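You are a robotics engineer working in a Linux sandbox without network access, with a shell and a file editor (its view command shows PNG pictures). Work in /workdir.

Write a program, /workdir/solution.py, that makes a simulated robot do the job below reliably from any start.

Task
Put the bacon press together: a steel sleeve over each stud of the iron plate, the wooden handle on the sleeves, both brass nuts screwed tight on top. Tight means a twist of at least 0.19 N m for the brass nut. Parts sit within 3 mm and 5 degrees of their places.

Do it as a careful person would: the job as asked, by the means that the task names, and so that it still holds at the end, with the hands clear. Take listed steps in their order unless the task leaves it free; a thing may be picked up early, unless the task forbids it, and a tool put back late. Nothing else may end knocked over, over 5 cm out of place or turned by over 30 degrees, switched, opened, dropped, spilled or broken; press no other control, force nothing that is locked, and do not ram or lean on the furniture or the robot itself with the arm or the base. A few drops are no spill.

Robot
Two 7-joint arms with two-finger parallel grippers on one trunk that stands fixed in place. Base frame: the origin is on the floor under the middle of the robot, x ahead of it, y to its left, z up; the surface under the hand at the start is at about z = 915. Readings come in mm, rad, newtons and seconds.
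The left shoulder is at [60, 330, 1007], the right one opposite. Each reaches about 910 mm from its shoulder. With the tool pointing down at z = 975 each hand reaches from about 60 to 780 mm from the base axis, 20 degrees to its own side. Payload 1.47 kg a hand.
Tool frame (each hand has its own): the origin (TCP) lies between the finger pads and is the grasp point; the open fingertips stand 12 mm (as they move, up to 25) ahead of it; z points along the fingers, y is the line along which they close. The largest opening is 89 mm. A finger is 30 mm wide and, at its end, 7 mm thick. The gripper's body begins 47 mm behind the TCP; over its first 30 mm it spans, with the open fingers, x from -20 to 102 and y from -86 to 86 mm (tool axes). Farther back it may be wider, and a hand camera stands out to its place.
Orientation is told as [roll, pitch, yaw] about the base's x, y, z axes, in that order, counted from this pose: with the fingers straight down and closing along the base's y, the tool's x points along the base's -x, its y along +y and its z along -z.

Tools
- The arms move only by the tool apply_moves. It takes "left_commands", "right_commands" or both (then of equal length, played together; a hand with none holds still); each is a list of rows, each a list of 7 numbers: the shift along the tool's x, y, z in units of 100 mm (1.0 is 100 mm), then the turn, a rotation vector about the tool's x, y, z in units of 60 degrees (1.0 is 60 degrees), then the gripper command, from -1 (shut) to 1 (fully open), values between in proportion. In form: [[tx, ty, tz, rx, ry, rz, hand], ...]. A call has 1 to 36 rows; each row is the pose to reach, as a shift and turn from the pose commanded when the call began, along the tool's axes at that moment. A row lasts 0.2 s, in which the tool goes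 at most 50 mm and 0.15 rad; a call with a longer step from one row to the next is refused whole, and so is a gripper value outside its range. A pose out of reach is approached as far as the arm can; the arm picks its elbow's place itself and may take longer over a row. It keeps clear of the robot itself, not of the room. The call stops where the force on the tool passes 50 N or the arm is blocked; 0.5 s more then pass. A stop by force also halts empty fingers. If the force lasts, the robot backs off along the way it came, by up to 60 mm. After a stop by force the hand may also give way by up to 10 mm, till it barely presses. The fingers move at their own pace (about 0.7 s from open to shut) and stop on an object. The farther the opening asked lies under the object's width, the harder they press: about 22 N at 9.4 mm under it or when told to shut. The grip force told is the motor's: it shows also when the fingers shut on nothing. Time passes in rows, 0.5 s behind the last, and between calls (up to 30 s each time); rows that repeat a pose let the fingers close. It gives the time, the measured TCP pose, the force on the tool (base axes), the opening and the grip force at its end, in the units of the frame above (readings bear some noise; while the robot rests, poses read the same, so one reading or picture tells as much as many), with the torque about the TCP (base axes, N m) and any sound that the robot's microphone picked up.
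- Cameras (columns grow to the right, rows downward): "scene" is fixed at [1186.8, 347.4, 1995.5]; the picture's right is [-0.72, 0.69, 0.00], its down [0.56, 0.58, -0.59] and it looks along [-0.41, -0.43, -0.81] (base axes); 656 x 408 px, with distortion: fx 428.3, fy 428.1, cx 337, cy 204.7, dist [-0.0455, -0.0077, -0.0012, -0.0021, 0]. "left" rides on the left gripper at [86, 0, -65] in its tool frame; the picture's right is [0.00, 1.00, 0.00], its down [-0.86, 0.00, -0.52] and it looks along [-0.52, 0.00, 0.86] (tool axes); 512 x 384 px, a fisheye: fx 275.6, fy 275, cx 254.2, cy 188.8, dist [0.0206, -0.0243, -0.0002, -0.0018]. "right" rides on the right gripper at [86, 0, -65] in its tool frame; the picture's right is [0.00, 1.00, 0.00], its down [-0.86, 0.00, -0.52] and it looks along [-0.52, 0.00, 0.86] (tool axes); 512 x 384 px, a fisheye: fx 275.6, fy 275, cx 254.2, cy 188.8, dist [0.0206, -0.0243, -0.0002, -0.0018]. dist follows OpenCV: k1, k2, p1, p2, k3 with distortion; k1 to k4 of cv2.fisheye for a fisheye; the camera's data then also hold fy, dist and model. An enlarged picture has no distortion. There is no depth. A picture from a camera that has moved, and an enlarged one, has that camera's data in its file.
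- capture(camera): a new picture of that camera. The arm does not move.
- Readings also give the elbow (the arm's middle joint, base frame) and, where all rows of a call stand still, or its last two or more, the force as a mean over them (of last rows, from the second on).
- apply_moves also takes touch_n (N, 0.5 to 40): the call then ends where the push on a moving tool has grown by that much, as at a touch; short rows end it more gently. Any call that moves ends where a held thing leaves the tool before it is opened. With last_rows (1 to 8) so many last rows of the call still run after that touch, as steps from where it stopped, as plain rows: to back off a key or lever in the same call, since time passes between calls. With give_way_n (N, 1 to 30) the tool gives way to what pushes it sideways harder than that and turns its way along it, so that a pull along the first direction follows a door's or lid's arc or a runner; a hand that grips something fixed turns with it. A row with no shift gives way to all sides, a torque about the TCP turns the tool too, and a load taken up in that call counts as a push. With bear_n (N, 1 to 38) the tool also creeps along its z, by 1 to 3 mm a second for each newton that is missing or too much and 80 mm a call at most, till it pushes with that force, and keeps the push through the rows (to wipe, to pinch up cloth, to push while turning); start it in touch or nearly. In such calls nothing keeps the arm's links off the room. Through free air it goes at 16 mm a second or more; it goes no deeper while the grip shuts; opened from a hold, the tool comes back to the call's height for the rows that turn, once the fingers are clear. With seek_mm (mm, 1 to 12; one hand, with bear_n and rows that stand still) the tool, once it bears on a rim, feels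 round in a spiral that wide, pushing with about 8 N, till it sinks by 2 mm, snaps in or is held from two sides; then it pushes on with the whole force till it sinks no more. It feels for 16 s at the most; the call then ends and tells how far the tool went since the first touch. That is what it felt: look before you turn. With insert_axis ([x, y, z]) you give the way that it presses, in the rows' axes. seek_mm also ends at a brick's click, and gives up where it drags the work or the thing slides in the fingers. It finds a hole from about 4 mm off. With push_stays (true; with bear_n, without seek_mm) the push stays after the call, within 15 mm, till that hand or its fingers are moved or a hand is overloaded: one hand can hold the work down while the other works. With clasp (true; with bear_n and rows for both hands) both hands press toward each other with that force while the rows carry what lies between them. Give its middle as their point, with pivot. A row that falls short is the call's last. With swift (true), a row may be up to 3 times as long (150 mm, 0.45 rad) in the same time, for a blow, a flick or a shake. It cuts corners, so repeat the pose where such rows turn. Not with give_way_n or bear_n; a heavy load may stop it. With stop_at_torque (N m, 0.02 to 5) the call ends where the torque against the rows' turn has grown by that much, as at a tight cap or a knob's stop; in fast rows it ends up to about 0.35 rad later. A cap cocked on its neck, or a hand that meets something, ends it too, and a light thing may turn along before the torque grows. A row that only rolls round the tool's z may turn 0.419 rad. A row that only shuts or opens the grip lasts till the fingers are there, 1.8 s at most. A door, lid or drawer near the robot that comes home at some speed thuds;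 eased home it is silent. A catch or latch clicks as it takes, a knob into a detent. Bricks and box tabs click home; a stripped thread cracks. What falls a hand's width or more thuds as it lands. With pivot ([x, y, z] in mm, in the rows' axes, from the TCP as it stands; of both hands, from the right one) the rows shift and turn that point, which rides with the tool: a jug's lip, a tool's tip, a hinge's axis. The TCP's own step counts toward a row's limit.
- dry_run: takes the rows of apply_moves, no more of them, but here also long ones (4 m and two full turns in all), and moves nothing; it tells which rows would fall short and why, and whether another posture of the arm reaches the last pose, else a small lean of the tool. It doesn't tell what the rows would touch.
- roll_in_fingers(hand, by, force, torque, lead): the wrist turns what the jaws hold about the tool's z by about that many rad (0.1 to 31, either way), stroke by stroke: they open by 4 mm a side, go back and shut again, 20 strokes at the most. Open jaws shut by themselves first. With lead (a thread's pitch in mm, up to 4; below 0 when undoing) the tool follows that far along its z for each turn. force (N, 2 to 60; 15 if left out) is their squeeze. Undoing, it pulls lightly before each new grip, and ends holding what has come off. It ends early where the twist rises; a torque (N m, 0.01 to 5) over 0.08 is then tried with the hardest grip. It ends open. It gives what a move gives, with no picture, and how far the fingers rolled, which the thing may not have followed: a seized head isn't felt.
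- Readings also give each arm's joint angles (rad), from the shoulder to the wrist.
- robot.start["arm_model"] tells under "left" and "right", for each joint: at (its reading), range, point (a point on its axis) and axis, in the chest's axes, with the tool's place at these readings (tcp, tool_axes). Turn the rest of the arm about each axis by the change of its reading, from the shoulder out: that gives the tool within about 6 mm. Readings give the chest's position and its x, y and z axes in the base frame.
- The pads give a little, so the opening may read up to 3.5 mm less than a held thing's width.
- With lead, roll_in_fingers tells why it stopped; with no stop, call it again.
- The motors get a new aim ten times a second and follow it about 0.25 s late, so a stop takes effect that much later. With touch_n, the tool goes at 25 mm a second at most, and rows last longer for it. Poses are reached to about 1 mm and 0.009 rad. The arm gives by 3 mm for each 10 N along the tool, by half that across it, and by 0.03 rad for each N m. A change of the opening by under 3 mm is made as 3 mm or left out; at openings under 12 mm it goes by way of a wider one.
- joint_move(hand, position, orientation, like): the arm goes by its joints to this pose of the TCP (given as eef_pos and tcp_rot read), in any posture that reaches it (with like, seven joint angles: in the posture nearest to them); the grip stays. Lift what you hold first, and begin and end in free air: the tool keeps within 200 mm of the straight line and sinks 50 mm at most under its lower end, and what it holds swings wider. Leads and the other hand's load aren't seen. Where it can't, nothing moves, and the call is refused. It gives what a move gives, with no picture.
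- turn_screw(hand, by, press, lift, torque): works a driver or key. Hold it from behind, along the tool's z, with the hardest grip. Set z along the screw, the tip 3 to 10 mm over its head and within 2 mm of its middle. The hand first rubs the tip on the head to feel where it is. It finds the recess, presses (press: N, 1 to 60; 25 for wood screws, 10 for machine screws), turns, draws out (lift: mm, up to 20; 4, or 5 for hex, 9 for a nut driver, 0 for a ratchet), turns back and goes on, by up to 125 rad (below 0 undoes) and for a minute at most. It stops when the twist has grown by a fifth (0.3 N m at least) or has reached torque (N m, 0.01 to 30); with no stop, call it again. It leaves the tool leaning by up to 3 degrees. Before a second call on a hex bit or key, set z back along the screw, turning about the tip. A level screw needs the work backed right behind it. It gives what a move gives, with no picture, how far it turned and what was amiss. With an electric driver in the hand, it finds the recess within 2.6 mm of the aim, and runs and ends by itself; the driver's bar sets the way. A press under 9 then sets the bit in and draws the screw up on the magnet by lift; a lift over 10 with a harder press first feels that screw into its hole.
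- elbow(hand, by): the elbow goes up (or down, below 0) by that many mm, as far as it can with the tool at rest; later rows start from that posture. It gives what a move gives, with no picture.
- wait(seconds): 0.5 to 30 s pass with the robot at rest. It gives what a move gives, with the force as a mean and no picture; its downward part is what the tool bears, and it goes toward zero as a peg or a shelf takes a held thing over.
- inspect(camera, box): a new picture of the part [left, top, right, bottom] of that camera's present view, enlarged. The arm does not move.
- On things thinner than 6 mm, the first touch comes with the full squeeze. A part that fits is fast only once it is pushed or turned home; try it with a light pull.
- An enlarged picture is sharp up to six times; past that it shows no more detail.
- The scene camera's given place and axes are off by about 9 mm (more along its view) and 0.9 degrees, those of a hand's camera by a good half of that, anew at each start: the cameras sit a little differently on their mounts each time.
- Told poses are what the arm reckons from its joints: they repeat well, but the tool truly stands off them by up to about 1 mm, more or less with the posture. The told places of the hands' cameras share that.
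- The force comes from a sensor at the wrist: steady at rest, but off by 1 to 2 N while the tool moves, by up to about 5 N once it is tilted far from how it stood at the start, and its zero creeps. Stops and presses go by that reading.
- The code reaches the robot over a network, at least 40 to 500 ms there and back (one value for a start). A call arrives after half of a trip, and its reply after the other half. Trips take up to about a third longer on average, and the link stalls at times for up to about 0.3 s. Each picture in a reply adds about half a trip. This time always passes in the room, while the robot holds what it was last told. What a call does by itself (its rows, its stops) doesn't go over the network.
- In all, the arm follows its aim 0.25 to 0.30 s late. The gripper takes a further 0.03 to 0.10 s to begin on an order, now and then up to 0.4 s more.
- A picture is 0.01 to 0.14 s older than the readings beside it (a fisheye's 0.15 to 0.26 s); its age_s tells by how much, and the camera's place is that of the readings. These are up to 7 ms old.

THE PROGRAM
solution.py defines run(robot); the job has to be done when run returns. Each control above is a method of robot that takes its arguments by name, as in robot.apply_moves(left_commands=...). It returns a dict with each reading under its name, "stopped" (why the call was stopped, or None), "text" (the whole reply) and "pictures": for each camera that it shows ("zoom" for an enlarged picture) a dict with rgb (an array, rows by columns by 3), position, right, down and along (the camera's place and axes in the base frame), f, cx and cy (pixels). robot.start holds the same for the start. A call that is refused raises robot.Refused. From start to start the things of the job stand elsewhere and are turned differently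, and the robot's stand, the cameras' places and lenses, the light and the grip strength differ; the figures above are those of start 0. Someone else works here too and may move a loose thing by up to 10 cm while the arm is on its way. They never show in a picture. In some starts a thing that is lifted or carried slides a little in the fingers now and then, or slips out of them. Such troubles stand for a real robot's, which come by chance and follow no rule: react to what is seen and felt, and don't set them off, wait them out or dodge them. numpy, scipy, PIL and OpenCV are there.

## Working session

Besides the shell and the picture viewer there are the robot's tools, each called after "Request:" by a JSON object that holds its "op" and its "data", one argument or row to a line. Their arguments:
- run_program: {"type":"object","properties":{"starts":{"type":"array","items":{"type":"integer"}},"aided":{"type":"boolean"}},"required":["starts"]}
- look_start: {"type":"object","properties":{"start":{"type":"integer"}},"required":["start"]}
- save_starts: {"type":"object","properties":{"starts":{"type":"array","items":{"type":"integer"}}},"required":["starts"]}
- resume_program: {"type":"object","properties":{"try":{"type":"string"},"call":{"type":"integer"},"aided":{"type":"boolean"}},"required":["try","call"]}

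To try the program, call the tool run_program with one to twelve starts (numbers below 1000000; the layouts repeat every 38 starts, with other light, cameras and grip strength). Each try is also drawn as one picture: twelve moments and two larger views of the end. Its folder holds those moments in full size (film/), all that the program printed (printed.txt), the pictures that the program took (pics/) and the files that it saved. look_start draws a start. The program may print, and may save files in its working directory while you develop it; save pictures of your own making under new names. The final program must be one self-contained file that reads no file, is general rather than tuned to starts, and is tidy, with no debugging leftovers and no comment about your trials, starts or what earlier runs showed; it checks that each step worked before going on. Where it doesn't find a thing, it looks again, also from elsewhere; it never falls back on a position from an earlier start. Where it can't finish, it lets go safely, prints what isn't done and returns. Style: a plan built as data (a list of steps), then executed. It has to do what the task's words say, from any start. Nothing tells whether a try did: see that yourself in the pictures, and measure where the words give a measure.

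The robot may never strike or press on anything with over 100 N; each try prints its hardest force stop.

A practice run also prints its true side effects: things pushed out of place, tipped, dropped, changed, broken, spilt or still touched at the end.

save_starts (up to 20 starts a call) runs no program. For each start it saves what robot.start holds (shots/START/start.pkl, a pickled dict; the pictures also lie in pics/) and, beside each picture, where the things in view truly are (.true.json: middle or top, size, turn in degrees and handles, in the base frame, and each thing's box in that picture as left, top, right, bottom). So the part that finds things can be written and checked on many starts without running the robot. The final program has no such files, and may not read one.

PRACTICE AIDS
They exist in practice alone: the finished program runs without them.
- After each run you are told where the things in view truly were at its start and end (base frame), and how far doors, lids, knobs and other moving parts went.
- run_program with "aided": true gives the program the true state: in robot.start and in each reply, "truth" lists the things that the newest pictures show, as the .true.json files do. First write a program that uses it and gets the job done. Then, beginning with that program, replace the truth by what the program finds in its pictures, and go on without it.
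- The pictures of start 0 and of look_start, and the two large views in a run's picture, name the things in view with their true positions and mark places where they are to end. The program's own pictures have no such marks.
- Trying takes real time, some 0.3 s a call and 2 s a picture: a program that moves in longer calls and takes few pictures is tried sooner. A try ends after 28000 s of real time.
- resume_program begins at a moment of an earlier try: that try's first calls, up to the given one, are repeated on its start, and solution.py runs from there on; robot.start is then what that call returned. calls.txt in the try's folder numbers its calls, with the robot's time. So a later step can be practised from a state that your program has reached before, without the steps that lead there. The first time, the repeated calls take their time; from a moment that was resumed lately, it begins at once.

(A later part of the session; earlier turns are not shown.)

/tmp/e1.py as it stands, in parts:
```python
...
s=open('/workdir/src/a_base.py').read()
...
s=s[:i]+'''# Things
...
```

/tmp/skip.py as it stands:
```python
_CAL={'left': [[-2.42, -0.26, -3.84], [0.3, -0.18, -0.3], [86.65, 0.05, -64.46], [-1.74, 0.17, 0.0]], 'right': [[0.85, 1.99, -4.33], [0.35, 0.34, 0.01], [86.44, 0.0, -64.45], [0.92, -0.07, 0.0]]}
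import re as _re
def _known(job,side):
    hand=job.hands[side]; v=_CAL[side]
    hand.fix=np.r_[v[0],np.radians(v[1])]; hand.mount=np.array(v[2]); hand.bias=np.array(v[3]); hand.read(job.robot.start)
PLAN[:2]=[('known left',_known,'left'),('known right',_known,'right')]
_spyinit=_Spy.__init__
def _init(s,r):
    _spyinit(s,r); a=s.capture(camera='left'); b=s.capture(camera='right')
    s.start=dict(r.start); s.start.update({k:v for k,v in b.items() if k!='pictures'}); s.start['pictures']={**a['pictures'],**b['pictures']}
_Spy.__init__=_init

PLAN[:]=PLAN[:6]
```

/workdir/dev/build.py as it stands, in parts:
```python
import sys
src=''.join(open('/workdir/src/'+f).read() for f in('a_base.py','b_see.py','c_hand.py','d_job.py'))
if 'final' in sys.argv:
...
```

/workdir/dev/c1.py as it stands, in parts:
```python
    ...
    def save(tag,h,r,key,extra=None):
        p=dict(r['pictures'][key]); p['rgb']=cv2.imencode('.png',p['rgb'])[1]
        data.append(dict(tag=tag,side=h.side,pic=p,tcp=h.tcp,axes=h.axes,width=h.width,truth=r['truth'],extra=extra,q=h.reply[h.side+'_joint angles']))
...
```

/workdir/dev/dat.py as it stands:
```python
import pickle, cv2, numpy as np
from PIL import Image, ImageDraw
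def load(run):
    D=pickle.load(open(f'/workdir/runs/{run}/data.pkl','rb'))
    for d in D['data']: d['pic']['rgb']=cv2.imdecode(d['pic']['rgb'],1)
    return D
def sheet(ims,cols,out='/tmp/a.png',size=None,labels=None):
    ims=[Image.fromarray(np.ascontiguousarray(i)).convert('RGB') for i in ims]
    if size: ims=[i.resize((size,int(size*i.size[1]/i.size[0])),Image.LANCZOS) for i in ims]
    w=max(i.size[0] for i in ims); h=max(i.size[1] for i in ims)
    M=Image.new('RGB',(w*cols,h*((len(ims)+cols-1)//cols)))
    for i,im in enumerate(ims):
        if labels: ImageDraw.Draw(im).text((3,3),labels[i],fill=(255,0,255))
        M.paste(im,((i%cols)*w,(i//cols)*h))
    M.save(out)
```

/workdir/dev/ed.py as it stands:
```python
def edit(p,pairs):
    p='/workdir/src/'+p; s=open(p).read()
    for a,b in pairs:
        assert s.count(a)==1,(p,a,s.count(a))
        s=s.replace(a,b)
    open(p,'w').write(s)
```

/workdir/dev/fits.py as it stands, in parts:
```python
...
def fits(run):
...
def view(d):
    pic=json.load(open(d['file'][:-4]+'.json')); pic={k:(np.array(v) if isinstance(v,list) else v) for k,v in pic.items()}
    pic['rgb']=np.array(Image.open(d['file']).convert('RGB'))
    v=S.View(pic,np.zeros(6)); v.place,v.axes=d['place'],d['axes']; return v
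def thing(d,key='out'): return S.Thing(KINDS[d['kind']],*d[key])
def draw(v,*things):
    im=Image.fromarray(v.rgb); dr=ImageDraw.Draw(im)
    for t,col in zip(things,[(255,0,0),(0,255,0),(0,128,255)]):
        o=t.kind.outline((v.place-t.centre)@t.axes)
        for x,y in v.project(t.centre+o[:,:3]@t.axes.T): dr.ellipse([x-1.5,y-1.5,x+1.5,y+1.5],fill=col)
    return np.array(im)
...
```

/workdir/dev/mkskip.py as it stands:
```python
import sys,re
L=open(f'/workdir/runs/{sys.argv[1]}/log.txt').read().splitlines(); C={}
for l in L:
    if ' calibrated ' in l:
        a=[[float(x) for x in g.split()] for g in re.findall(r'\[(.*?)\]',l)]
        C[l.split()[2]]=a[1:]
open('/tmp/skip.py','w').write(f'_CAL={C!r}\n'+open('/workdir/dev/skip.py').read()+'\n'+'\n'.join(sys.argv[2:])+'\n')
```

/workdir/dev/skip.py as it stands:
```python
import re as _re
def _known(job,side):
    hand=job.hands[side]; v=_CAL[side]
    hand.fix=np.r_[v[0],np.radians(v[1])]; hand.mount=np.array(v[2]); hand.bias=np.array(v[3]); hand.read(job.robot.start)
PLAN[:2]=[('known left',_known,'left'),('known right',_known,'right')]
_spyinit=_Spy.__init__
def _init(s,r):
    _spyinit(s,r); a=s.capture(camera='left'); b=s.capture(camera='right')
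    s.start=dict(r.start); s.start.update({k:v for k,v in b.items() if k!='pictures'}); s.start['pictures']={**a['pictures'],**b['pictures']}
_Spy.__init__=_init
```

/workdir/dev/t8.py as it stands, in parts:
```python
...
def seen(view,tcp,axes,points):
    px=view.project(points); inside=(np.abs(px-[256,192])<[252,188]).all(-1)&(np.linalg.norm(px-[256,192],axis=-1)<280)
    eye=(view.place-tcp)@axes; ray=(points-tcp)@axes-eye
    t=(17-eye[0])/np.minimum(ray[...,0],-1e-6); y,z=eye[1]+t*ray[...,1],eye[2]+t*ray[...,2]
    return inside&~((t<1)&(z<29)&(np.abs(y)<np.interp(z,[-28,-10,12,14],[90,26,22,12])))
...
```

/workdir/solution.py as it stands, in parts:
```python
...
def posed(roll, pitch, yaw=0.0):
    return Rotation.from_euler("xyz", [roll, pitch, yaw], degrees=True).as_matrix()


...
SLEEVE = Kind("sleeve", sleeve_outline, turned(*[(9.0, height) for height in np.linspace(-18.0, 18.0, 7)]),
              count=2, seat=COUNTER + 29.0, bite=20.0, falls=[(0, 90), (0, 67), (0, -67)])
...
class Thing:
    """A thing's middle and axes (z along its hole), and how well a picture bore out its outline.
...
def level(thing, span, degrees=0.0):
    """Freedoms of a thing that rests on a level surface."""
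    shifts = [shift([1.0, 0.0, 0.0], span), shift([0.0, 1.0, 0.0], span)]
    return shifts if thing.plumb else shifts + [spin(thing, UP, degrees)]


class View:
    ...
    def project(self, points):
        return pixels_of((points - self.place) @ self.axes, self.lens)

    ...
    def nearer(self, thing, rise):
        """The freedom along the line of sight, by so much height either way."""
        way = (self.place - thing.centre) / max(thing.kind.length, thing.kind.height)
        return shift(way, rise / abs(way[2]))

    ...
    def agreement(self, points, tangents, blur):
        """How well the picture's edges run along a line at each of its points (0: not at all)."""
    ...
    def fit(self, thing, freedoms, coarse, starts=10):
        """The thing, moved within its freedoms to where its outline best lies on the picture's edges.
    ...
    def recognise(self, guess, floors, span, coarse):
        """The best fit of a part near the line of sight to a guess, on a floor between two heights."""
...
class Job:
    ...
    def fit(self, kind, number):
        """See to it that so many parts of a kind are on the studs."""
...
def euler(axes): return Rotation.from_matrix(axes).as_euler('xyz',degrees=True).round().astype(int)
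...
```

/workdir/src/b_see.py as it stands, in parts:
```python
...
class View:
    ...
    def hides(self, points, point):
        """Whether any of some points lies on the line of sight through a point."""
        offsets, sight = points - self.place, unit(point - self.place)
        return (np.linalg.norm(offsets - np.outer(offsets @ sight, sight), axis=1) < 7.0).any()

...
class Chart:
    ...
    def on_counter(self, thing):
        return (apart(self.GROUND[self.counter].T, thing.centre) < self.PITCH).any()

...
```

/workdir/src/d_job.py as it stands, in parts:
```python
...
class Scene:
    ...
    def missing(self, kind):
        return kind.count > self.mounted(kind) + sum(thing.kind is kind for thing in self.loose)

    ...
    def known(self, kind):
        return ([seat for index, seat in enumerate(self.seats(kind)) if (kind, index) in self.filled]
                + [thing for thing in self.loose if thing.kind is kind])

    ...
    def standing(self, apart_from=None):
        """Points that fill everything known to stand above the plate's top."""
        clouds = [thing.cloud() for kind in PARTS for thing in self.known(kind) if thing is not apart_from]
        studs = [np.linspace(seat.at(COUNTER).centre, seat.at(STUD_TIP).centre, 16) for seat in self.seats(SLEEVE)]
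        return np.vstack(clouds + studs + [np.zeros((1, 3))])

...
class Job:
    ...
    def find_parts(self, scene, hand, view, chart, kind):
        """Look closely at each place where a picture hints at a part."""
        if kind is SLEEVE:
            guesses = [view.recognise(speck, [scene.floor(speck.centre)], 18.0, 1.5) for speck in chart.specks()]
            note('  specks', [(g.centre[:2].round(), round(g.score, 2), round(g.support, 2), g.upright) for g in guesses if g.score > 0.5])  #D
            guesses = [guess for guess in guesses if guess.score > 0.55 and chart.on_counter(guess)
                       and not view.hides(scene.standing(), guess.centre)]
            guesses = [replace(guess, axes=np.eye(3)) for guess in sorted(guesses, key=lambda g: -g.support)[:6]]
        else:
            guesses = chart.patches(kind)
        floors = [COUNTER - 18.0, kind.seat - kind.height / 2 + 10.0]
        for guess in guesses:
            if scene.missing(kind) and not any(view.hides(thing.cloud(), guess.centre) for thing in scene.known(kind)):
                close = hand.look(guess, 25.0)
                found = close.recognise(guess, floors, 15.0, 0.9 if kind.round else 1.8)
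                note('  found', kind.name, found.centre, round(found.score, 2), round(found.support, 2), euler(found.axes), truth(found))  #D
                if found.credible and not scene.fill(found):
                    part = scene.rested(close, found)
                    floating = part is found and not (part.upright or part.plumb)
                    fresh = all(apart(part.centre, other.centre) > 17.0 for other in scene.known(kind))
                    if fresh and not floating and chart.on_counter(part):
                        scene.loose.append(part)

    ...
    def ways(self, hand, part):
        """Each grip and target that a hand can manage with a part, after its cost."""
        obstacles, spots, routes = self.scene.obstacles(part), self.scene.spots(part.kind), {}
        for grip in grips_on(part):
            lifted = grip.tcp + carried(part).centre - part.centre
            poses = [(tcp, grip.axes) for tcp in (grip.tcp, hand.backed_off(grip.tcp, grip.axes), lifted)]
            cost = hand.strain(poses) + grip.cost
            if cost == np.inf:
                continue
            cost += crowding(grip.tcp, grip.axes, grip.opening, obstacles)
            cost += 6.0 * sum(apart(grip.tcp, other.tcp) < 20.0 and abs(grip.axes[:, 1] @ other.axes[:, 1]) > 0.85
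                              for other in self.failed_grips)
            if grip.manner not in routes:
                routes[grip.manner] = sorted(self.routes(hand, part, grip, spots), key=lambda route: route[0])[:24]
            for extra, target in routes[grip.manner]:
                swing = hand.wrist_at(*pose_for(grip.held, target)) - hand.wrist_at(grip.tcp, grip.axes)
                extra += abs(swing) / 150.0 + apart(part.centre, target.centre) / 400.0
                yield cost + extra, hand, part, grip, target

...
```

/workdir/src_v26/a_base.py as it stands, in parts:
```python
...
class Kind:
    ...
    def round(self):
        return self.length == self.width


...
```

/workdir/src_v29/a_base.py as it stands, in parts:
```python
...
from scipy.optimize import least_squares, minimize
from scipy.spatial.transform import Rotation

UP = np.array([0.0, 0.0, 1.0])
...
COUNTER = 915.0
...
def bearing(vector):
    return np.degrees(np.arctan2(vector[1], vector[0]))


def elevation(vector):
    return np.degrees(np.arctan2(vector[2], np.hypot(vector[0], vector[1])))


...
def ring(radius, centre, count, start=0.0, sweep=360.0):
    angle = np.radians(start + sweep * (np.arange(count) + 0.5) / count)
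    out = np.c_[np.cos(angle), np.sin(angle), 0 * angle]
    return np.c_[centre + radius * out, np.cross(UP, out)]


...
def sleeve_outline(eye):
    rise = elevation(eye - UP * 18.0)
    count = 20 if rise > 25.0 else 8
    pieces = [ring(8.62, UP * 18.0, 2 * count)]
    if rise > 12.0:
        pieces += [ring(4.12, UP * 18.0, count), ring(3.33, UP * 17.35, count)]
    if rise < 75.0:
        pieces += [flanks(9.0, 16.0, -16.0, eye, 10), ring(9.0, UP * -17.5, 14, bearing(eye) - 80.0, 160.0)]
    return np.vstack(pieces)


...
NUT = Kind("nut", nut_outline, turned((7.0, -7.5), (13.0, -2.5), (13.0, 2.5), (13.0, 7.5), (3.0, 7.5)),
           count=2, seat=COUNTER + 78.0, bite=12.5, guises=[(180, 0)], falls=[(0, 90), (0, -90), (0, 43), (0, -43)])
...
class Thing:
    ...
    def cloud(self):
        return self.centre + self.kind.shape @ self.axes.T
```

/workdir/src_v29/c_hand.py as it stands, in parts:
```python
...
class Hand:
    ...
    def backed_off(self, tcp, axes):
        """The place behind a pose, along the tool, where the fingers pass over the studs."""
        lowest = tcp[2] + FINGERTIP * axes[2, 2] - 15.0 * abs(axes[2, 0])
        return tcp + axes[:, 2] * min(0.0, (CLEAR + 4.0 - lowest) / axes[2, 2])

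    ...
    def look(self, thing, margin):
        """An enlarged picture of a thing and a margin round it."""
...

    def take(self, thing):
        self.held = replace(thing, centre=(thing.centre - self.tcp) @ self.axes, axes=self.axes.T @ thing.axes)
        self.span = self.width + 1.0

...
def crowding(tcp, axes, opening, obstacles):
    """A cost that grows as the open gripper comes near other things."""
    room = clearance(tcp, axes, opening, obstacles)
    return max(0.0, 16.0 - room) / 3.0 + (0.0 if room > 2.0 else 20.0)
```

```bash
cat > /tmp/v.py <<'E'
import sys; sys.path.insert(0,'/workdir/dev')
from fits import *
from solution import *
print=S._print
F=fits('031_start44'); ims=[]; seen=set()
P=np.array([552.,211,924])
for d in F:
    if d['kind']=='sleeve' and d['n'] not in seen and d['file'] and 'zoom' in d['file']:
        seen.add(d['n']); v=view(d); x,y=v.project(P); h,w=v.rgb.shape[:2]
        if 0.3*w<x<0.7*w and 0.3*h<y<0.7*h and len(ims)<6:
            t=Thing(SLEEVE,P,posed(0,90,92)); f=v.fit(t,level(t,4,7)+[v.nearer(t,10)],0.9)
            best=max((thing(e) for e in F if e['n']==d['n']),key=lambda t:t.merit)
            print(d['file'],v.place.round(),f.centre,round(f.score,2),round(f.support,2),'|',best.centre,round(best.score,2),round(best.support,2))
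            ims.append(np.array(Image.fromarray(draw(v,f,best)).resize((520,520))))
sheet(ims,3)
E
cd /tmp; python /tmp/v.py
```

```text
/workdir/runs/031_start44/pics/241_zoom.png [ 303. -189. 1259.] [550.17 209.36 924.76] 1.82 1.04 | [ 359.71 -570.4   897.35] 1.04 -0.07
/workdir/runs/031_start44/pics/268_zoom.png [ 484. -161. 1239.] [551.29 208.89 924.18] 1.73 1.03 | [ 568.29 -277.23  922.52] 0.38 0.13
```

View /tmp/a.png

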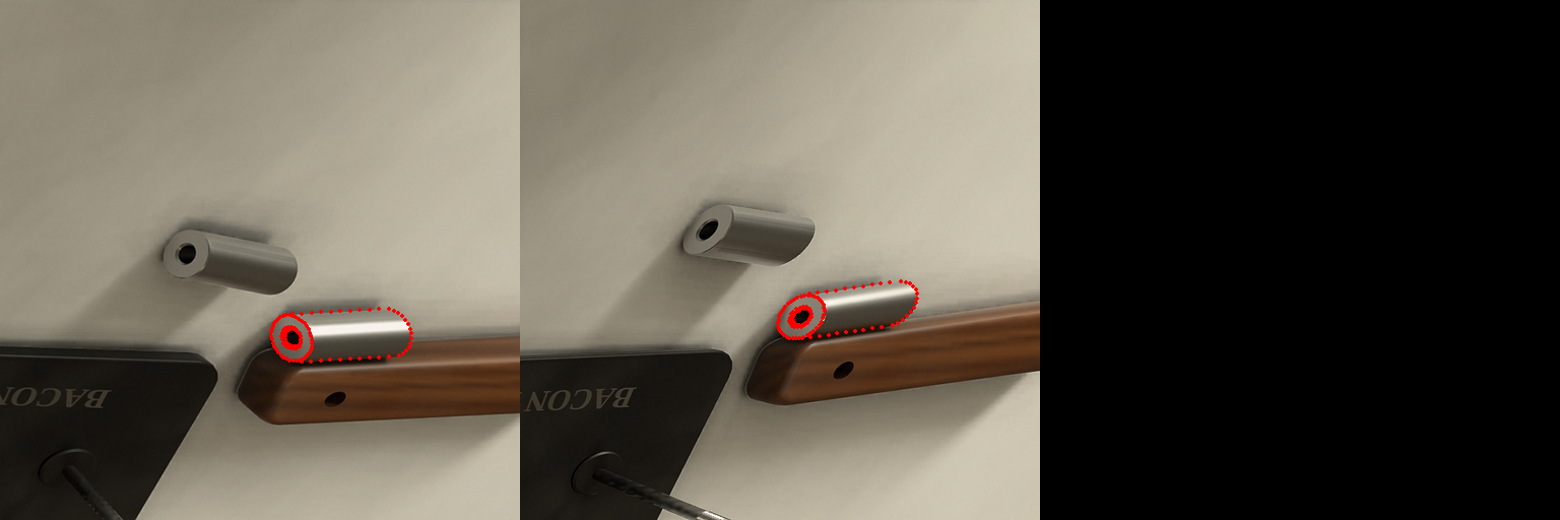

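```bash
cat > /tmp/v.py <<'E'
import sys; sys.path.insert(0,'/workdir/dev')
from fits import *
from solution import *
print=S._print
F=fits('031_start44')
d=[d for d in F if np.linalg.norm(d['out'][0]-[551.82,188.85,899.58])<0.05][0]
print(d['n'],d['file'])
for e in F:
    if e['n']==d['n']: print(e['by'],e['guess'][0],S.euler(e['guess'][1]),'->',e['out'][0],S.euler(e['out'][1]),round(e['out'][2],2),round(e['out'][3],2),[round(f[1],1) for f in e['freedoms']])
E
cd /tmp; python /tmp/v.py; ls /workdir/runs/031_start44/pics | sort -n | head -12
```

```text
22 /workdir/runs/031_start44/pics/267_right.png
resting [540.06 149.44 934.5 ] [0 0 0] -> [549.54 179.03 918.47] [0 0 0] 0.84 0.05 [15.0, 15.0, 2.3]
resting [541.78 158.94 925.5 ] [ 0 90  0] -> [549.57 179.94 904.14] [10 90  0] 1.07 0.27 [15.0, 15.0, 2.0, 2.2]
resting [541.78 158.94 925.5 ] [-15  90   0] -> [539.73 126.51 941.28] [-3 90  0] 0.81 0.16 [15.0, 15.0, 2.0, 2.2]
resting [541.78 158.94 925.5 ] [-30  90   0] -> [551.62 182.23 895.83] [-22  90   0] 0.54 -0.01 [15.0, 15.0, 2.0, 2.2]
resting [541.78 158.94 925.5 ] [-45  90   0] -> [527.57 158.6  914.07] [-55  90   0] 0.66 -0.04 [15.0, 15.0, 2.0, 2.2]
resting [541.78 158.94 925.5 ] [-60  90   0] -> [522.2  131.55 943.53] [-60  90   0] 0.87 0.06 [15.0, 15.0, 2.0, 2.2]
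resting [541.78 158.94 925.5 ] [-75  90   0] -> [551.5  178.83 919.45] [-80  90   0] 0.41 -0.03 [15.0, 15.0, 2.0, 2.2]
resting [541.78 158.94 925.5 ] [-90  90   0] -> [548.18 121.74 947.6 ] [-87  90   0] 0.43 -0.17 [15.0, 15.0, 2.0, 2.2]
resting [541.78 158.94 925.5 ] [-105   90    0] -> [524.93 147.62 929.79] [-115   90    0] 0.33 -0.13 [15.0, 15.0, 2.0, 2.2]
resting [541.78 158.94 925.5 ] [-120   90    0] -> [560.86 196.16 904.89] [-128   90    0] 0.41 -0.22 [15.0, 15.0, 2.0, 2.2]
resting [541.78 158.94 925.5 ] [-135   90    0] -> [550.49 184.46 905.47] [-147   90    0] 0.8 0.18 [15.0, 15.0, 2.0, 2.2]
resting [541.78 158.94 925.5 ] [-150   90    0] -> [551.82 188.85 899.58] [-156   90    0] 1.07 0.46 [15.0, 15.0, 2.0, 2.2]
resting [541.78 158.94 925.5 ] [-165   90    0] -> [545.65 164.89 916.33] [-167   90    0] 1.08 0.15 [15.0, 15.0, 2.0, 2.2]
resting [540.58 152.3  931.82] [ 0 67  0] -> [541.52 135.54 932.23] [  0  67 -11] 0.58 -0.22 [15.0, 15.0, 2.0, 2.3]
resting [540.58 152.3  931.82] [ 0 67 15] -> [545.69 178.14 922.51] [ 0 67 14] 0.54 -0.17 [15.0, 15.0, 2.0, 2.3]
resting [540.58 152.3  931.82] [ 0 67 30] -> [545.55 180.02 920.64] [ 0 67 18] 0.46 -0.17 [15.0, 15.0, 2.0, 2.3]
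resting [540.58 152.3  931.82] [ 0 67 45] -> [533.81 157.67 921.72] [ 0 67 40] 0.51 -0.15 [15.0, 15.0, 2.0, 2.3]
resting [540.58 152.3  931.82] [ 0 67 60] -> [543.35 168.47 929.76] [ 0 67 64] 0.57 -0.24 [15.0, 15.0, 2.0, 2.3]
resting [540.58 152.3  931.82] [ 0 67 75] -> [545.88 174.21 923.59] [ 0 67 68] 0.49 -0.26 [15.0, 15.0, 2.0, 2.3]
resting [540.58 152.3  931.82] [ 0 67 90] -> [552.19 161.2  932.41] [ 0 67 97] 0.53 -0.06 [15.0, 15.0, 2.0, 2.3]
resting [540.58 152.3  931.82] [  0  67 105] -> [554.29 170.84 924.85] [ 0 67 98] 0.52 -0.14 [15.0, 15.0, 2.0, 2.3]
resting [540.58 152.3  931.82] [  0  67 120] -> [523.22 128.32 948.01] [  0  67 125] 0.41 0.04 [15.0, 15.0, 2.0, 2.3]
resting [540.58 152.3  931.82] [  0  67 135] -> [523.58 129.86 947.15] [  0  67 131] 0.43 0.06 [15.0, 15.0, 2.0, 2.3]
resting [540.58 152.3  931.82] [  0  67 150] -> [528.26 157.9  914.42] [  0  67 158] 0.52 -0.02 [15.0, 15.0, 2.0, 2.3]
resting [540.58 152.3  931.82] [  0  67 165] -> [542.85 160.73 929.8 ] [  0  67 175] 0.84 0.13 [15.0, 15.0, 2.0, 2.3]
resting [540.58 152.3  931.82] [  0 -67   0] -> [543.21 158.81 930.7 ] [  0 -67   1] 0.67 0.08 [15.0, 15.0, 2.0, 2.3]
resting [540.58 152.3  931.82] [  0 -67  15] -> [538.31 141.93 946.91] [  0 -67  10] 0.52 -0.08 [15.0, 15.0, 2.0, 2.3]
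resting [540.58 152.3  931.82] [  0 -67  30] -> [535.86 142.8  945.15] [  0 -67  25] 0.49 -0.12 [15.0, 15.0, 2.0, 2.3]
resting [540.58 152.3  931.82] [  0 -67  45] -> [520.98 119.75 949.47] [  0 -67  55] 0.65 -0.1 [15.0, 15.0, 2.0, 2.3]
resting [540.58 152.3  931.82] [  0 -67  60] -> [525.21 168.98 930.62] [  0 -67  71] 0.51 -0.11 [15.0, 15.0, 2.0, 2.3]
resting [540.58 152.3  931.82] [  0 -67  75] -> [534.98 151.92 932.4 ] [  0 -67  79] 0.46 -0.1 [15.0, 15.0, 2.0, 2.3]
resting [540.58 152.3  931.82] [  0 -67  90] -> [545.93 112.83 957.17] [  0 -67  82] 0.45 -0.16 [15.0, 15.0, 2.0, 2.3]
resting [540.58 152.3  931.82] [  0 -67 105] -> [523.51 138.79 942.83] [  0 -67 106] 0.45 -0.08 [15.0, 15.0, 2.0, 2.3]
resting [540.58 152.3  931.82] [  0 -67 120] -> [545.36 161.09 928.  ] [  0 -67 124] 0.6 -0.03 [15.0, 15.0, 2.0, 2.3]
resting [540.58 152.3  931.82] [  0 -67 135] -> [548.25 137.82 948.32] [  0 -67 131] 0.61 -0.04 [15.0, 15.0, 2.0, 2.3]
resting [540.58 152.3  931.82] [  0 -67 150] -> [545.66 156.15 917.95] [  0 -67 162] 0.8 0.02 [15.0, 15.0, 2.0, 2.3]
resting [540.58 152.3  931.82] [  0 -67 165] -> [543.6  145.47 926.37] [  0 -67 171] 0.76 -0.06 [15.0, 15.0, 2.0, 2.3]
leaning [551.82 188.85 899.58] [-156   90    0] -> [551.47 187.03 901.62] [ -1  89 157] 1.08 0.47 [8.0, 8.0, 2.1, 7.0, 7.0]
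leaning [551.47 187.03 901.62] [ -1  89 157] -> [551.6  187.38 901.22] [ -1  89 157] 1.08 0.46 [8.0, 8.0, 2.1, 7.0, 7.0]
leaning [549.57 179.94 904.14] [10 90  0] -> [549.58 179.92 904.17] [  0  90 -10] 1.07 0.27 [8.0, 8.0, 2.1, 7.0, 7.0]
leaning [549.58 179.92 904.17] [  0  90 -10] -> [549.53 179.66 904.45] [  0  90 -10] 1.07 0.27 [8.0, 8.0, 2.1, 7.0, 7.0]
leaning [545.65 164.89 916.33] [-167   90    0] -> [545.69 165.   916.23] [-180   90  -13] 1.09 0.14 [8.0, 8.0, 2.2, 7.0, 7.0]
leaning [545.69 165.   916.23] [-180   90  -13] -> [545.67 164.9  916.31] [-180   90  -13] 1.09 0.14 [8.0, 8.0, 2.2, 7.0, 7.0]
219_left.json
219_left.png
220_left.json
220_left.png
221_right.json
221_right.png
225_left.json
225_left.png
226_zoom.json
226_zoom.png
227_zoom.json
227_zoom.png
```

```bash
cd /workdir; python - <<'E'
import sys; sys.path.insert(0,'dev')
from ed import edit
edit('d_job.py',[
('''"""Look closely at each place where a picture hints at a part."""''','''"""Look closely at the places where a picture hints most at a part that is not yet known."""'''),
("""            guesses = [guess for guess in guesses if guess.score > 0.55 and chart.on_counter(guess)
                       and not view.hides(scene.standing(), guess.centre)]
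            guesses = [replace(guess, axes=np.eye(3)) for guess in sorted(guesses, key=lambda g: -g.support)[:6]]
""","""            guesses = [replace(guess, axes=np.eye(3)) for guess in sorted(guesses, key=lambda guess: -guess.support)
                       if guess.score > 0.55 and guess.support > 0.0 and chart.on_counter(guess)]
"""),
("""        floors = [COUNTER - 18.0, kind.seat - kind.height / 2 + 10.0]
        for guess in guesses:
            if scene.missing(kind) and not any(view.hides(thing.cloud(), guess.centre) for thing in scene.known(kind)):
                close = hand.look(guess, 25.0)
""","""        floors, looked = [COUNTER - 18.0, kind.seat - kind.height / 2 + 10.0], []
        for guess in guesses:
            explained = [thing.cloud() for thing in scene.known(kind) + scene.known(NUT)] + looked
            if scene.missing(kind) and len(looked) < 5 and not any(view.hides(e, guess.centre) for e in explained):
                looked.append(guess.centre[None])
                close = hand.look(guess, 25.0)
"""),
])
E
grep -h 'found sleeve' -B0 runs/02[589]_start*/log.txt | wc -l; python - <<'E'
import glob,re,numpy as np
S=[]
for f in glob.glob('/workdir/runs/02[589]_start*/log.txt'):
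    last=[]
    for l in open(f):
        if ' specks ' in l: last=[(float(a),float(b),float(c),float(d)) for a,b,c,d in re.findall(r'array\(\[\s*(-?[\d.]+),\s*(-?[\d.]+)\]\), (-?[\d.]+), (-?[\d.]+)',l)]
        m=re.search(r'found sleeve \[\s*(-?[\d.]+)\s+(-?[\d.]+)\s+(-?[\d.]+)\s*\] (-?[\d.]+) (-?[\d.]+)',l)
        if m and float(m[5])>0.7:
            c=[s for s in last if np.hypot(s[0]-float(m[1]),s[1]-float(m[2]))<35]
            if c: S.append(max(s[3] for s in c))
S=np.sort(S); print(len(S),S[:30])
E
```

```text
1051
200 [-0.13 -0.04 -0.01  0.03  0.04  0.06  0.06  0.06  0.07  0.07  0.09  0.13
  0.14  0.15  0.18  0.18  0.19  0.2   0.2   0.21  0.22  0.24  0.25  0.26
  0.26  0.27  0.27  0.28  0.29  0.3 ]
```

```bash
cd /workdir; python dev/mkskip.py 029_start44 'PLAN[:]=PLAN[:5]' 'TRIES=2'; python dev/build.py /tmp/skip.py
```

```text
(no output)
```

Request:
{"op": "resume_program", "data": {
  "try": "029_start44",
  "call": 180,
  "aided": true
}}

```text
start 44: the program ran to its end; ended at 837 s after 167 calls; force stops 0; side effects: none; picture: runs/032_start44/film.png
truly, at the start (base frame, mm): cast iron press plate middle [615.0, 84.0, 954.0], turned -93.0 degrees; steel sleeve middle [473.0, 244.0, 933.0], turned -47.0 degrees; steel sleeve middle [509.0, 171.0, 933.0], turned -162.0 degrees; wooden press handle middle [572.0, 257.0, 924.0], turned -88.0 degrees; brass nut middle [729.0, -59.0, 922.0], turned 78.0 degrees; brass nut middle [452.0, -159.0, 922.0], turned -34.0 degrees
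truly, at the end (base frame, mm): cast iron press plate middle [615.0, 84.0, 954.0], turned -93.0 degrees; steel sleeve middle [552.0, 211.0, 923.0], turned 4.0 degrees; steel sleeve middle [617.0, 129.0, 944.0], turned -140.0 degrees; wooden press handle middle [572.0, 257.0, 924.0], turned -87.0 degrees; brass nut middle [729.0, -59.0, 922.0], turned 78.0 degrees; brass nut middle [452.0, -159.0, 922.0], turned -34.0 degrees
put a sleeve over the second stud: the fingers met something on their way to the sleeve
put a sleeve over the second stud: the sleeve is no longer where it was
Not done: put a sleeve over the second stud
```

```bash
cd /workdir; grep -v ' mv \| ready\| seat \| specks' runs/032_start44/log.txt | cut -c1-260 | grep -v 'found sleeve.* 0\.[0-9]* -\?0\.[01]' | head -90
```

```text
   5 == known left
   5 == known right
   5 == find the plate and the parts
  24   plate [612.75  82.62 919.  ] 1.83 1.01
  31   found handle [585.94 289.52 904.14] 0.75 -0.13 [ 0  0 92] ('TRUE', array([ 13.94,  32.52, -19.86]), 0, -87.0)
  38   found nut [ 455.55 -168.7   912.6 ] 2.17 1.45 [0 0 0] ('TRUE', array([ 3.55, -9.7 , -9.4 ]), 0, -34.0)
 121   found sleeve [519.35 156.94 921.28] 1.88 1.25 [-78  90   0] ('TRUE', array([ 1.35,  2.94, -1.72]), 90, 168.0)
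 158   found handle [571.03 257.01 923.29] 2.16 1.66 [ 0  0 93] ('TRUE', array([-0.97,  0.01, -0.71]), 0, -87.0)
 163   found nut [731.26 -61.68 917.4 ] 2.27 1.66 [0 0 0] ('TRUE', array([ 2.26, -2.68, -4.6 ]), 0, 78.0)
 205   found sleeve [547.77 207.25 939.77] 1.15 0.33 [179  85 -89] ('TRUE', array([-4.23, -3.75, 16.77]), 90, 4.0)
 258   found sleeve [550.76 207.31 925.57] 1.74 1.04 [-94  90   0] ('TRUE', array([-1.24, -3.69,  2.57]), 90, 4.0)
 258 survey [('plate', array([612.75,  82.62, 919.  ]), 1.83, True), ('nut', array([ 451.09, -158.38,  922.5 ]), 2.17, True), ('sleeve', array([517.59, 154.13, 924.  ]), 1.88, False), ('handle', array([570.83, 256.79, 924.  ]), 2.16, True), ('nut', array([727.
 258 == put a sleeve over the first stud
 259 choose sleeve cost 14.7 left [517.59 154.13 924.  ] tool [  0 -14  78] held [-1.   0.  22.5] open 36 -> [520.   -60.   934.48] [  0 -12  90] tool [ 0 64 90]
 296  hover [517.03 154.45 923.48] [-78  90   0] 1.88 1.25 ('TRUE', array([-0.97,  0.45,  0.48]), 90, 168.0)
 344  set down [ 0.43 -0.44  0.12]
 365   plate [612.7   83.54 919.  ] 1.84 1.03
 373   found handle [581.63 288.3  908.76] 0.89 -0.04 [ 0  0 94] ('TRUE', array([  9.63,  31.3 , -15.24]), 0, -87.0)
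 381   found nut [ 455.48 -168.26  912.61] 2.2 1.46 [0 0 0] ('TRUE', array([ 3.48, -9.26, -9.39]), 0, -34.0)
 405   found sleeve [521.82 -58.39 930.37] 1.68 1.01 [0 0 0] ('TRUE', array([-0.18, -1.39, -2.63]), 0, -158.0)
 490   found handle [571.15 256.84 923.39] 2.18 1.67 [ 0  0 93] ('TRUE', array([-0.85, -0.16, -0.61]), 0, -87.0)
 494   found nut [730.88 -61.12 918.3 ] 2.23 1.61 [0 0 0] ('TRUE', array([ 1.88, -2.12, -3.7 ]), 0, 78.0)
 592   found sleeve [551.59 210.64 922.66] 1.75 1.03 [-94  90   0] ('TRUE', array([-0.41, -0.36, -0.34]), 90, 4.0)
 592 survey [('plate', array([612.7 ,  83.54, 919.  ]), 1.84, True), ('nut', array([ 451.03, -157.97,  922.5 ]), 2.2, True), ('sleeve', array([520.01, -56.36, 933.  ]), 1.68, True), ('handle', array([570.98, 256.65, 924.  ]), 2.18, True), ('nut', array([727.56
 593 choose sleeve cost 0.5 left [520.01 -56.36 933.  ] tool [  0   0 150] held [ 0.   0.  23.5] open 36 -> [614.6 128.5 944. ] [  0   0 168] tool [  0   0 168]
 619  hover [519.91 -57.06 932.26] [0 0 0] 1.87 1.3 ('TRUE', array([-2.09, -0.06, -0.74]), 0, -158.0)
 638  gripped [-0.15 -0.27  0.  ] 2.04 1.47 in hand [-0.04 -0.05 23.88]
 638  camera raised 0.32
 653  stud [0.6  0.66 0.  ] 1.79 1.24
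 653  spacing 0.0
 656  hold [-0.    0.02 -0.02] 1.8 2.05
 659  over [ 0.14 -0.28  3.54]
 688  confirm [-0.19 -0.29  0.  ] 1.56 0.82 ('TRUE', array([-1.24, -0.04,  0.  ]), 0, -140.0)
 688 == put a sleeve over the second stud
 688 choose sleeve cost 40.3 left [551.3  209.05 924.  ] tool [  0 -14  94] held [-1.   0.  22.5] open 36 -> [ 520.   -120.    934.48] [  0 -12  90] tool [ 0 64 90]
 703  hover [550.53 211.02 923.02] [-94  90   0] 1.9 1.19 ('TRUE', array([-1.47,  0.02,  0.02]), 90, 4.0)
 717 PRINT put a sleeve over the second stud: the fingers met something on their way to the sleeve
 745   plate [614.41  84.86 919.  ] 2.38 1.79
 749   found nut [ 455.8  -158.09  918.33] 2.19 1.52 [0 0 0] ('TRUE', array([ 3.8 ,  0.91, -3.67]), 0, -34.0)
 791   found handle [571.46 256.68 924.16] 2.16 1.65 [ 0  0 93] ('TRUE', array([-0.54, -0.32,  0.16]), 0, -87.0)
 796   found nut [731.28 -61.59 918.28] 2.23 1.59 [0 0 0] ('TRUE', array([ 2.28, -2.59, -3.72]), 0, 78.0)
 836   found sleeve [576.07 203.71 906.79] 0.84 0.2 [ 3 90  0] ('TRUE', array([ 24.07,  -7.29, -16.21]), 90, 4.0)
 894   found sleeve [551.39 208.82 924.3 ] 1.82 1.12 [-93  90   0] ('TRUE', array([-0.61, -2.18,  1.3 ]), 90, 4.0)
 894 survey [('plate', array([614.41,  84.86, 919.  ]), 2.38, True), ('nut', array([ 453.91, -158.48,  922.5 ]), 2.19, True), ('handle', array([571.5 , 256.73, 924.  ]), 2.16, True), ('nut', array([727.93, -58.62, 922.5 ]), 2.23, True), ('sleeve', array([551.4
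 895 choose sleeve cost 29.9 left [551.45 209.18 924.  ] tool [   0    0 -177] held [ 9.  0. 19.] open 54 -> [520. -30. 924.] [ 90   0 180] tool [  0   0 180]
 925  hover [549.98 210.95 931.15] [-92  90   0] 0.93 -0.02 ('TRUE', array([-2.02, -0.05,  8.15]), 90, 4.0)
 925 PRINT put a sleeve over the second stud: the sleeve is no longer where it was
 945 == take the hands clear
 945 PRINT Not done: put a sleeve over the second stud
 945 cpu 179.24
```

```bash
cd /workdir; ls runs/032_start44/pics | grep png | sort -n | tail -8; cp runs/032_start44/pics/$(ls runs/032_start44/pics | grep zoom.png | sort -n | tail -1) /tmp/a.png; grep ' mv ' runs/032_start44/log.txt | sed -n '/^ 70[0-9]/,/^ 72[0-9]/p' | cut -c1-250
```

```text
375_zoom.png
376_zoom.png
377_zoom.png
378_zoom.png
386_right.png
387_zoom.png
388_zoom.png
395_zoom.png
 700    mv l 7 {} [ 552.96  179.37 1037.9 ] w 36.6 0.1 F [ 0.1 -0.1  0.5] T [0.01 0.02 0.01] J [ 0.39  0.22  0.01  1.56 -0.22  1.48 -1.07] None
 706    mv l 2 {} [ 552.26  180.67 1038.1 ] w 36.6 0.0 F [ 0.3 -0.4  0.4] T [0.06 0.04 0.01] J [ 0.38  0.21  0.01  1.57 -0.22  1.48 -1.07] None
 717    mv l 36 {'touch_n': 4.0} [551.26 200.47 960.4 ] w 36.6 0.1 F [ 0.  -0.1  0.9] T [0.03 0.03 0.01] J [ 0.35  0.21  0.    1.8  -0.24  1.24 -1.07] stopped in row 32 (left hand): the force on the tool changed by as much as was asked; the commanded
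 721    mv l 5 {} [551.36 200.27 960.4 ] w 45.9 0.0 F [ 0.1 -0.3  0.6] T [0.04 0.03 0.01] J [ 0.35  0.21  0.    1.8  -0.24  1.24 -1.07] None
```

View /tmp/a.png

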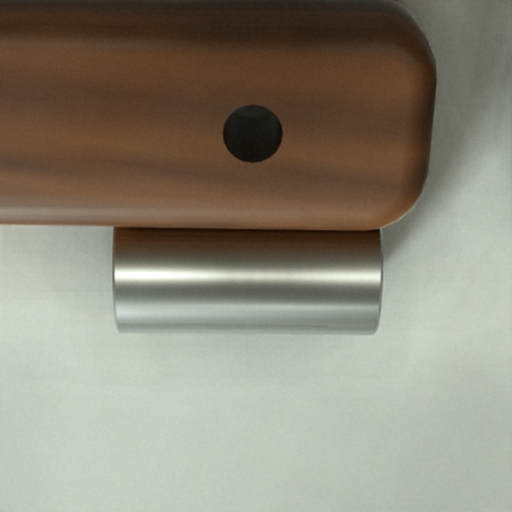

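```bash
cat > /tmp/v.py <<'E'
import sys; sys.path.insert(0,'/workdir/dev')
from fits import *
from solution import *
print=S._print
F=fits('032_start44')
L=[e for e in F if e['n']==F[-1]['n']]
d=dict(L[0]); d['file']='/workdir/runs/032_start44/pics/395_zoom.png'; v=view(d)
for e in sorted(L,key=lambda e:-e['out'][3])[:4]+L[:2]: print(e['by'],e['guess'][0],S.euler(e['guess'][1]),'->',e['out'][0],S.euler(e['out'][1]),round(e['out'][2],2),round(e['out'][3],2))
t=thing(L[1],'guess'); f=v.fit(t,level(t,4,7)+[v.nearer(t,1)],0.5); print(f.centre,f.score,f.support,(v.place-f.centre)@f.axes)
o=f.kind.outline((v.place-f.centre)@f.axes); print(v.agreement((f.centre+o[:,:3]@f.axes.T)[None],(o[:,3:]@f.axes.T)[None],1.0).round(1))
r=v.recognise(t,[905,925],12,0.7); print(r.centre,r.score,r.support)
Image.fromarray(draw(v,f,r)).resize((900,900)).save('/tmp/a.png')
E
cd /tmp; python /tmp/v.py
```

```text
leaning [562.69 198.79 922.46] [  0  65 170] -> [563.19 199.15 923.49] [  0  65 170] 0.57 0.15
leaning [563.29 198.96 924.25] [  0  67 170] -> [562.69 198.79 922.46] [  0  65 170] 0.56 0.11
leaning [548.82 210.86 928.24] [ 1 86 92] -> [548.87 210.86 928.28] [ 1 86 92] 1.13 0.06
leaning [550.34 211.06 931.96] [-92  90   0] -> [548.85 210.86 928.3 ] [ 1 86 92] 1.13 0.06
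resting [555.72 209.67 933.2 ] [  0   0 105] -> [564.89 198.81 927.27] [  0   0 105] 0.13 -0.33
resting [551.54 209.19 924.2 ] [-93  90   0] -> [550.34 211.06 931.96] [-92  90   0] 0.94 -0.03
[551.85 210.52 925.76] 0.868194226921569 0.08699514498123591 [-178.61  -79.27    3.93]
[[-1.2 -0.4 -1.5 -0.8  0.6  1.2  1.4  1.5  2.2  2.5  2.7 -0.3 -0.3 -0.2  0.1 -0.2  0.8  0.6  0.8  0.6  0.9  0.7  0.9  0.8  0.8  0.2  1.4  1.2  1.2  1.1  1.2  1.3  1.4  1.5  1.7  1.9  1.   1.5  2.4
   2.   2.3  2.4  2.1  1.3  1.2  0.7 -0.8  0.2 -0.1 -0.5]]
[550.33 211.06 931.92] 0.9372764977481216 -0.03156216781914678
```

View /tmp/a.png

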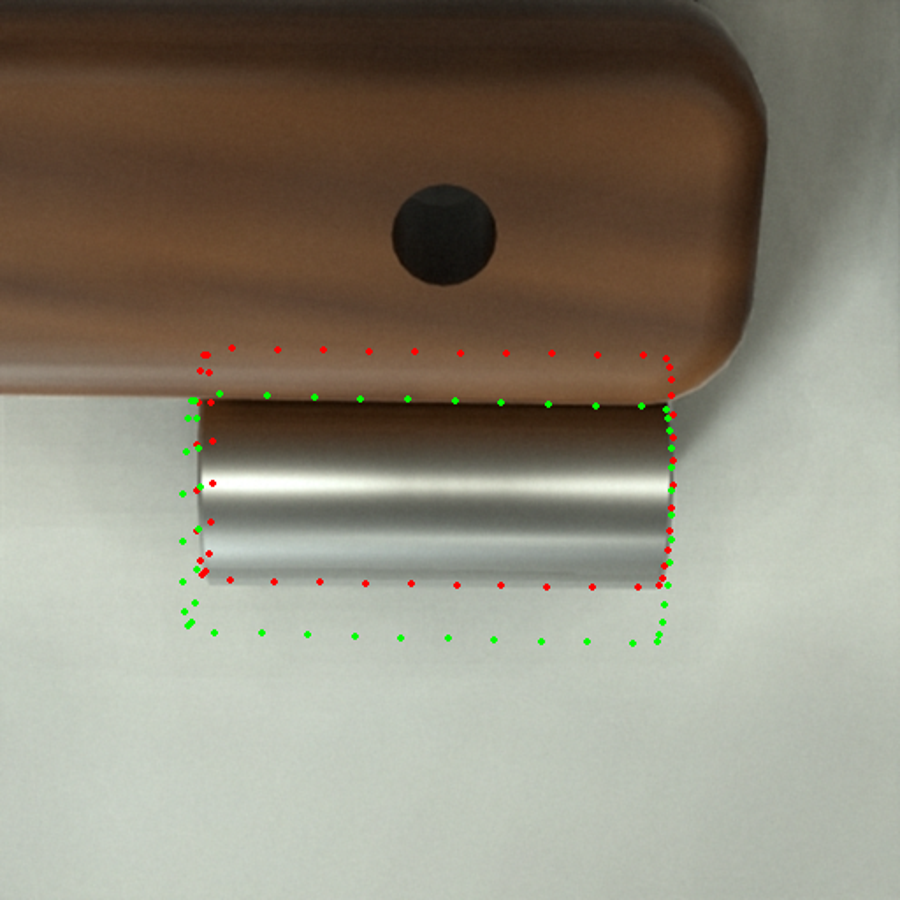

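```bash
cd /workdir; python - <<'E'
import sys; sys.path.insert(0,'dev')
from ed import edit
edit('a_base.py',[
("""    rise = elevation(eye - UP * 18.0)
    count = 20 if rise > 25.0 else 8
    pieces = [ring(8.62, UP * 18.0, 2 * count)]
""","""    rise, near = elevation(eye - UP * 18.0), bearing(eye)
    count = 20 if rise > 25.0 else 8
    pieces = [ring(8.62, UP * 18.0, 2 * count, near - 80.0, 360.0 if rise > 2.0 else 160.0)]
"""),
("ring(9.0, UP * -17.5, 14, bearing(eye) - 80.0, 160.0)","ring(9.0, UP * -17.5, 14, near - 80.0, 160.0)"),
("from scipy.spatial.transform import Rotation","from scipy.spatial.distance import cdist\nfrom scipy.spatial.transform import Rotation"),
])
edit('c_hand.py',[
("""    return max(0.0, 16.0 - room) / 3.0 + (0.0 if room > 2.0 else 20.0)""",
"""    return max(0.0, 16.0 - room) / 3.0 + 12.0 * max(0.0, 2.5 - room)"""),
("""    def take(self, thing):
""","""    def screened(self, part, grip, obstacles):
        \"\"\"Whether something would stand between the camera and a part just before a grip.\"\"\"
        eye = self.backed_off(grip.tcp, grip.axes) + grip.axes @ self.mount
        return cdist(np.linspace(part.centre, eye, 40), obstacles).min() < 7.0

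    def take(self, thing):
"""),
])
edit('d_job.py',[
("""            cost += crowding(grip.tcp, grip.axes, grip.opening, obstacles)
""","""            cost += crowding(grip.tcp, grip.axes, grip.opening, obstacles) + 8.0 * hand.screened(part, grip, obstacles)
"""),
])
E
grep -n '' runs/032_start44/calls.txt | sed -n '/capture/p' | tail -12 | tr '\n' ';'; grep -c . runs/032_start44/calls.txt; ls runs/032_start44/pics | grep png | sort -n | tr '\n' ' ' | tail -c 700; sed -n '285,312p' runs/032_start44/calls.txt | tr '\n' ';'
```

```text
182:182 369.4 s capture;186:186 378.3 s capture;196:196 411.0 s capture;204:204 437.8 s capture;215:215 473.1 s capture;236:236 537.5 s capture;248:248 570.4 s capture;257:257 594.3 s capture;271:271 633.6 s capture;311:311 730.7 s capture;320:320 754.6 s capture;334:334 796.9 s capture;347
.png 228_zoom.png 236_right.png 237_zoom.png 245_left.png 246_zoom.png 247_zoom.png 248_zoom.png 250_zoom.png 257_right.png 258_zoom.png 266_zoom.png 281_left.png 282_zoom.png 283_zoom.png 284_zoom.png 285_zoom.png 286_zoom.png 294_right.png 295_zoom.png 296_zoom.png 303_left.png 304_zoom.png 305_zoom.png 307_zoom.png 308_zoom.png 309_zoom.png 310_zoom.png 311_zoom.png 319_right.png 320_zoom.png 321_zoom.png 322_zoom.png 329_zoom.png 334_zoom.png 337_zoom.png 338_zoom.png 345_zoom.png 349_zoom.png 361_right.png 362_zoom.png 363_zoom.png 371_left.png 372_zoom.png 373_zoom.png 374_zoom.png 375_zoom.png 376_zoom.png 377_zoom.png 378_zoom.png 386_right.png 387_zoom.png 388_zoom.png 395_zoom.png 285 671.6 s inspect;286 674.1 s apply_moves;287 677.5 s apply_moves;288 677.8 s inspect;289 678.3 s inspect;290 679.8 s apply_moves;291 683.0 s apply_moves;292 687.0 s apply_moves;293 690.0 s apply_moves;294 692.0 s apply_moves;295 694.6 s apply_moves;296 694.9 s inspect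;297 698.0 s apply_moves;298 700.5 s joint_move;299 702.8 s apply_moves;300 703.0 s inspect;301 705.6 s apply_moves;302 712.9 s apply_moves;303 714.9 s apply_moves;304 717.5 s apply_moves;305 719.7 s apply_moves;306 720.9 s joint_move;307 723.3 s apply_moves;308 725.8 s apply_moves;309 726.8 s joint_move;310 730.4 s apply_moves;311 730.7 s capture;312 732.1 s inspect;
```

```bash
cd /workdir; python dev/mkskip.py 029_start44 'PLAN[:]=PLAN[:5]' 'TRIES=3'; python dev/build.py /tmp/skip.py
```

```text
(no output)
```

Request:
{"op": "resume_program", "data": {
  "try": "032_start44",
  "call": 296,
  "aided": true
}}

```text
start 44: the program ran to its end; ended at 1052 s after 117 calls; force stops 0; side effects: none; picture: runs/033_start44/film.png
truly, at the start (base frame, mm): cast iron press plate middle [615.0, 84.0, 954.0], turned -93.0 degrees; steel sleeve middle [473.0, 244.0, 933.0], turned -47.0 degrees; steel sleeve middle [509.0, 171.0, 933.0], turned -162.0 degrees; wooden press handle middle [572.0, 257.0, 924.0], turned -88.0 degrees; brass nut middle [729.0, -59.0, 922.0], turned 78.0 degrees; brass nut middle [452.0, -159.0, 922.0], turned -34.0 degrees
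truly, at the end (base frame, mm): cast iron press plate middle [615.0, 84.0, 954.0], turned -93.0 degrees; steel sleeve middle [552.0, 211.0, 923.0], turned 4.0 degrees; steel sleeve middle [616.0, 129.0, 944.0], turned -140.0 degrees; wooden press handle middle [573.0, 257.0, 924.0], turned -87.0 degrees; brass nut middle [729.0, -59.0, 922.0], turned 78.0 degrees; brass nut middle [452.0, -159.0, 922.0], turned -34.0 degrees
put a sleeve over the second stud: the sleeve is no longer where it was
put a sleeve over the second stud: the sleeve is no longer where it was
put a sleeve over the second stud: the fingers met something on their way to the sleeve
Not done: put a sleeve over the second stud
```

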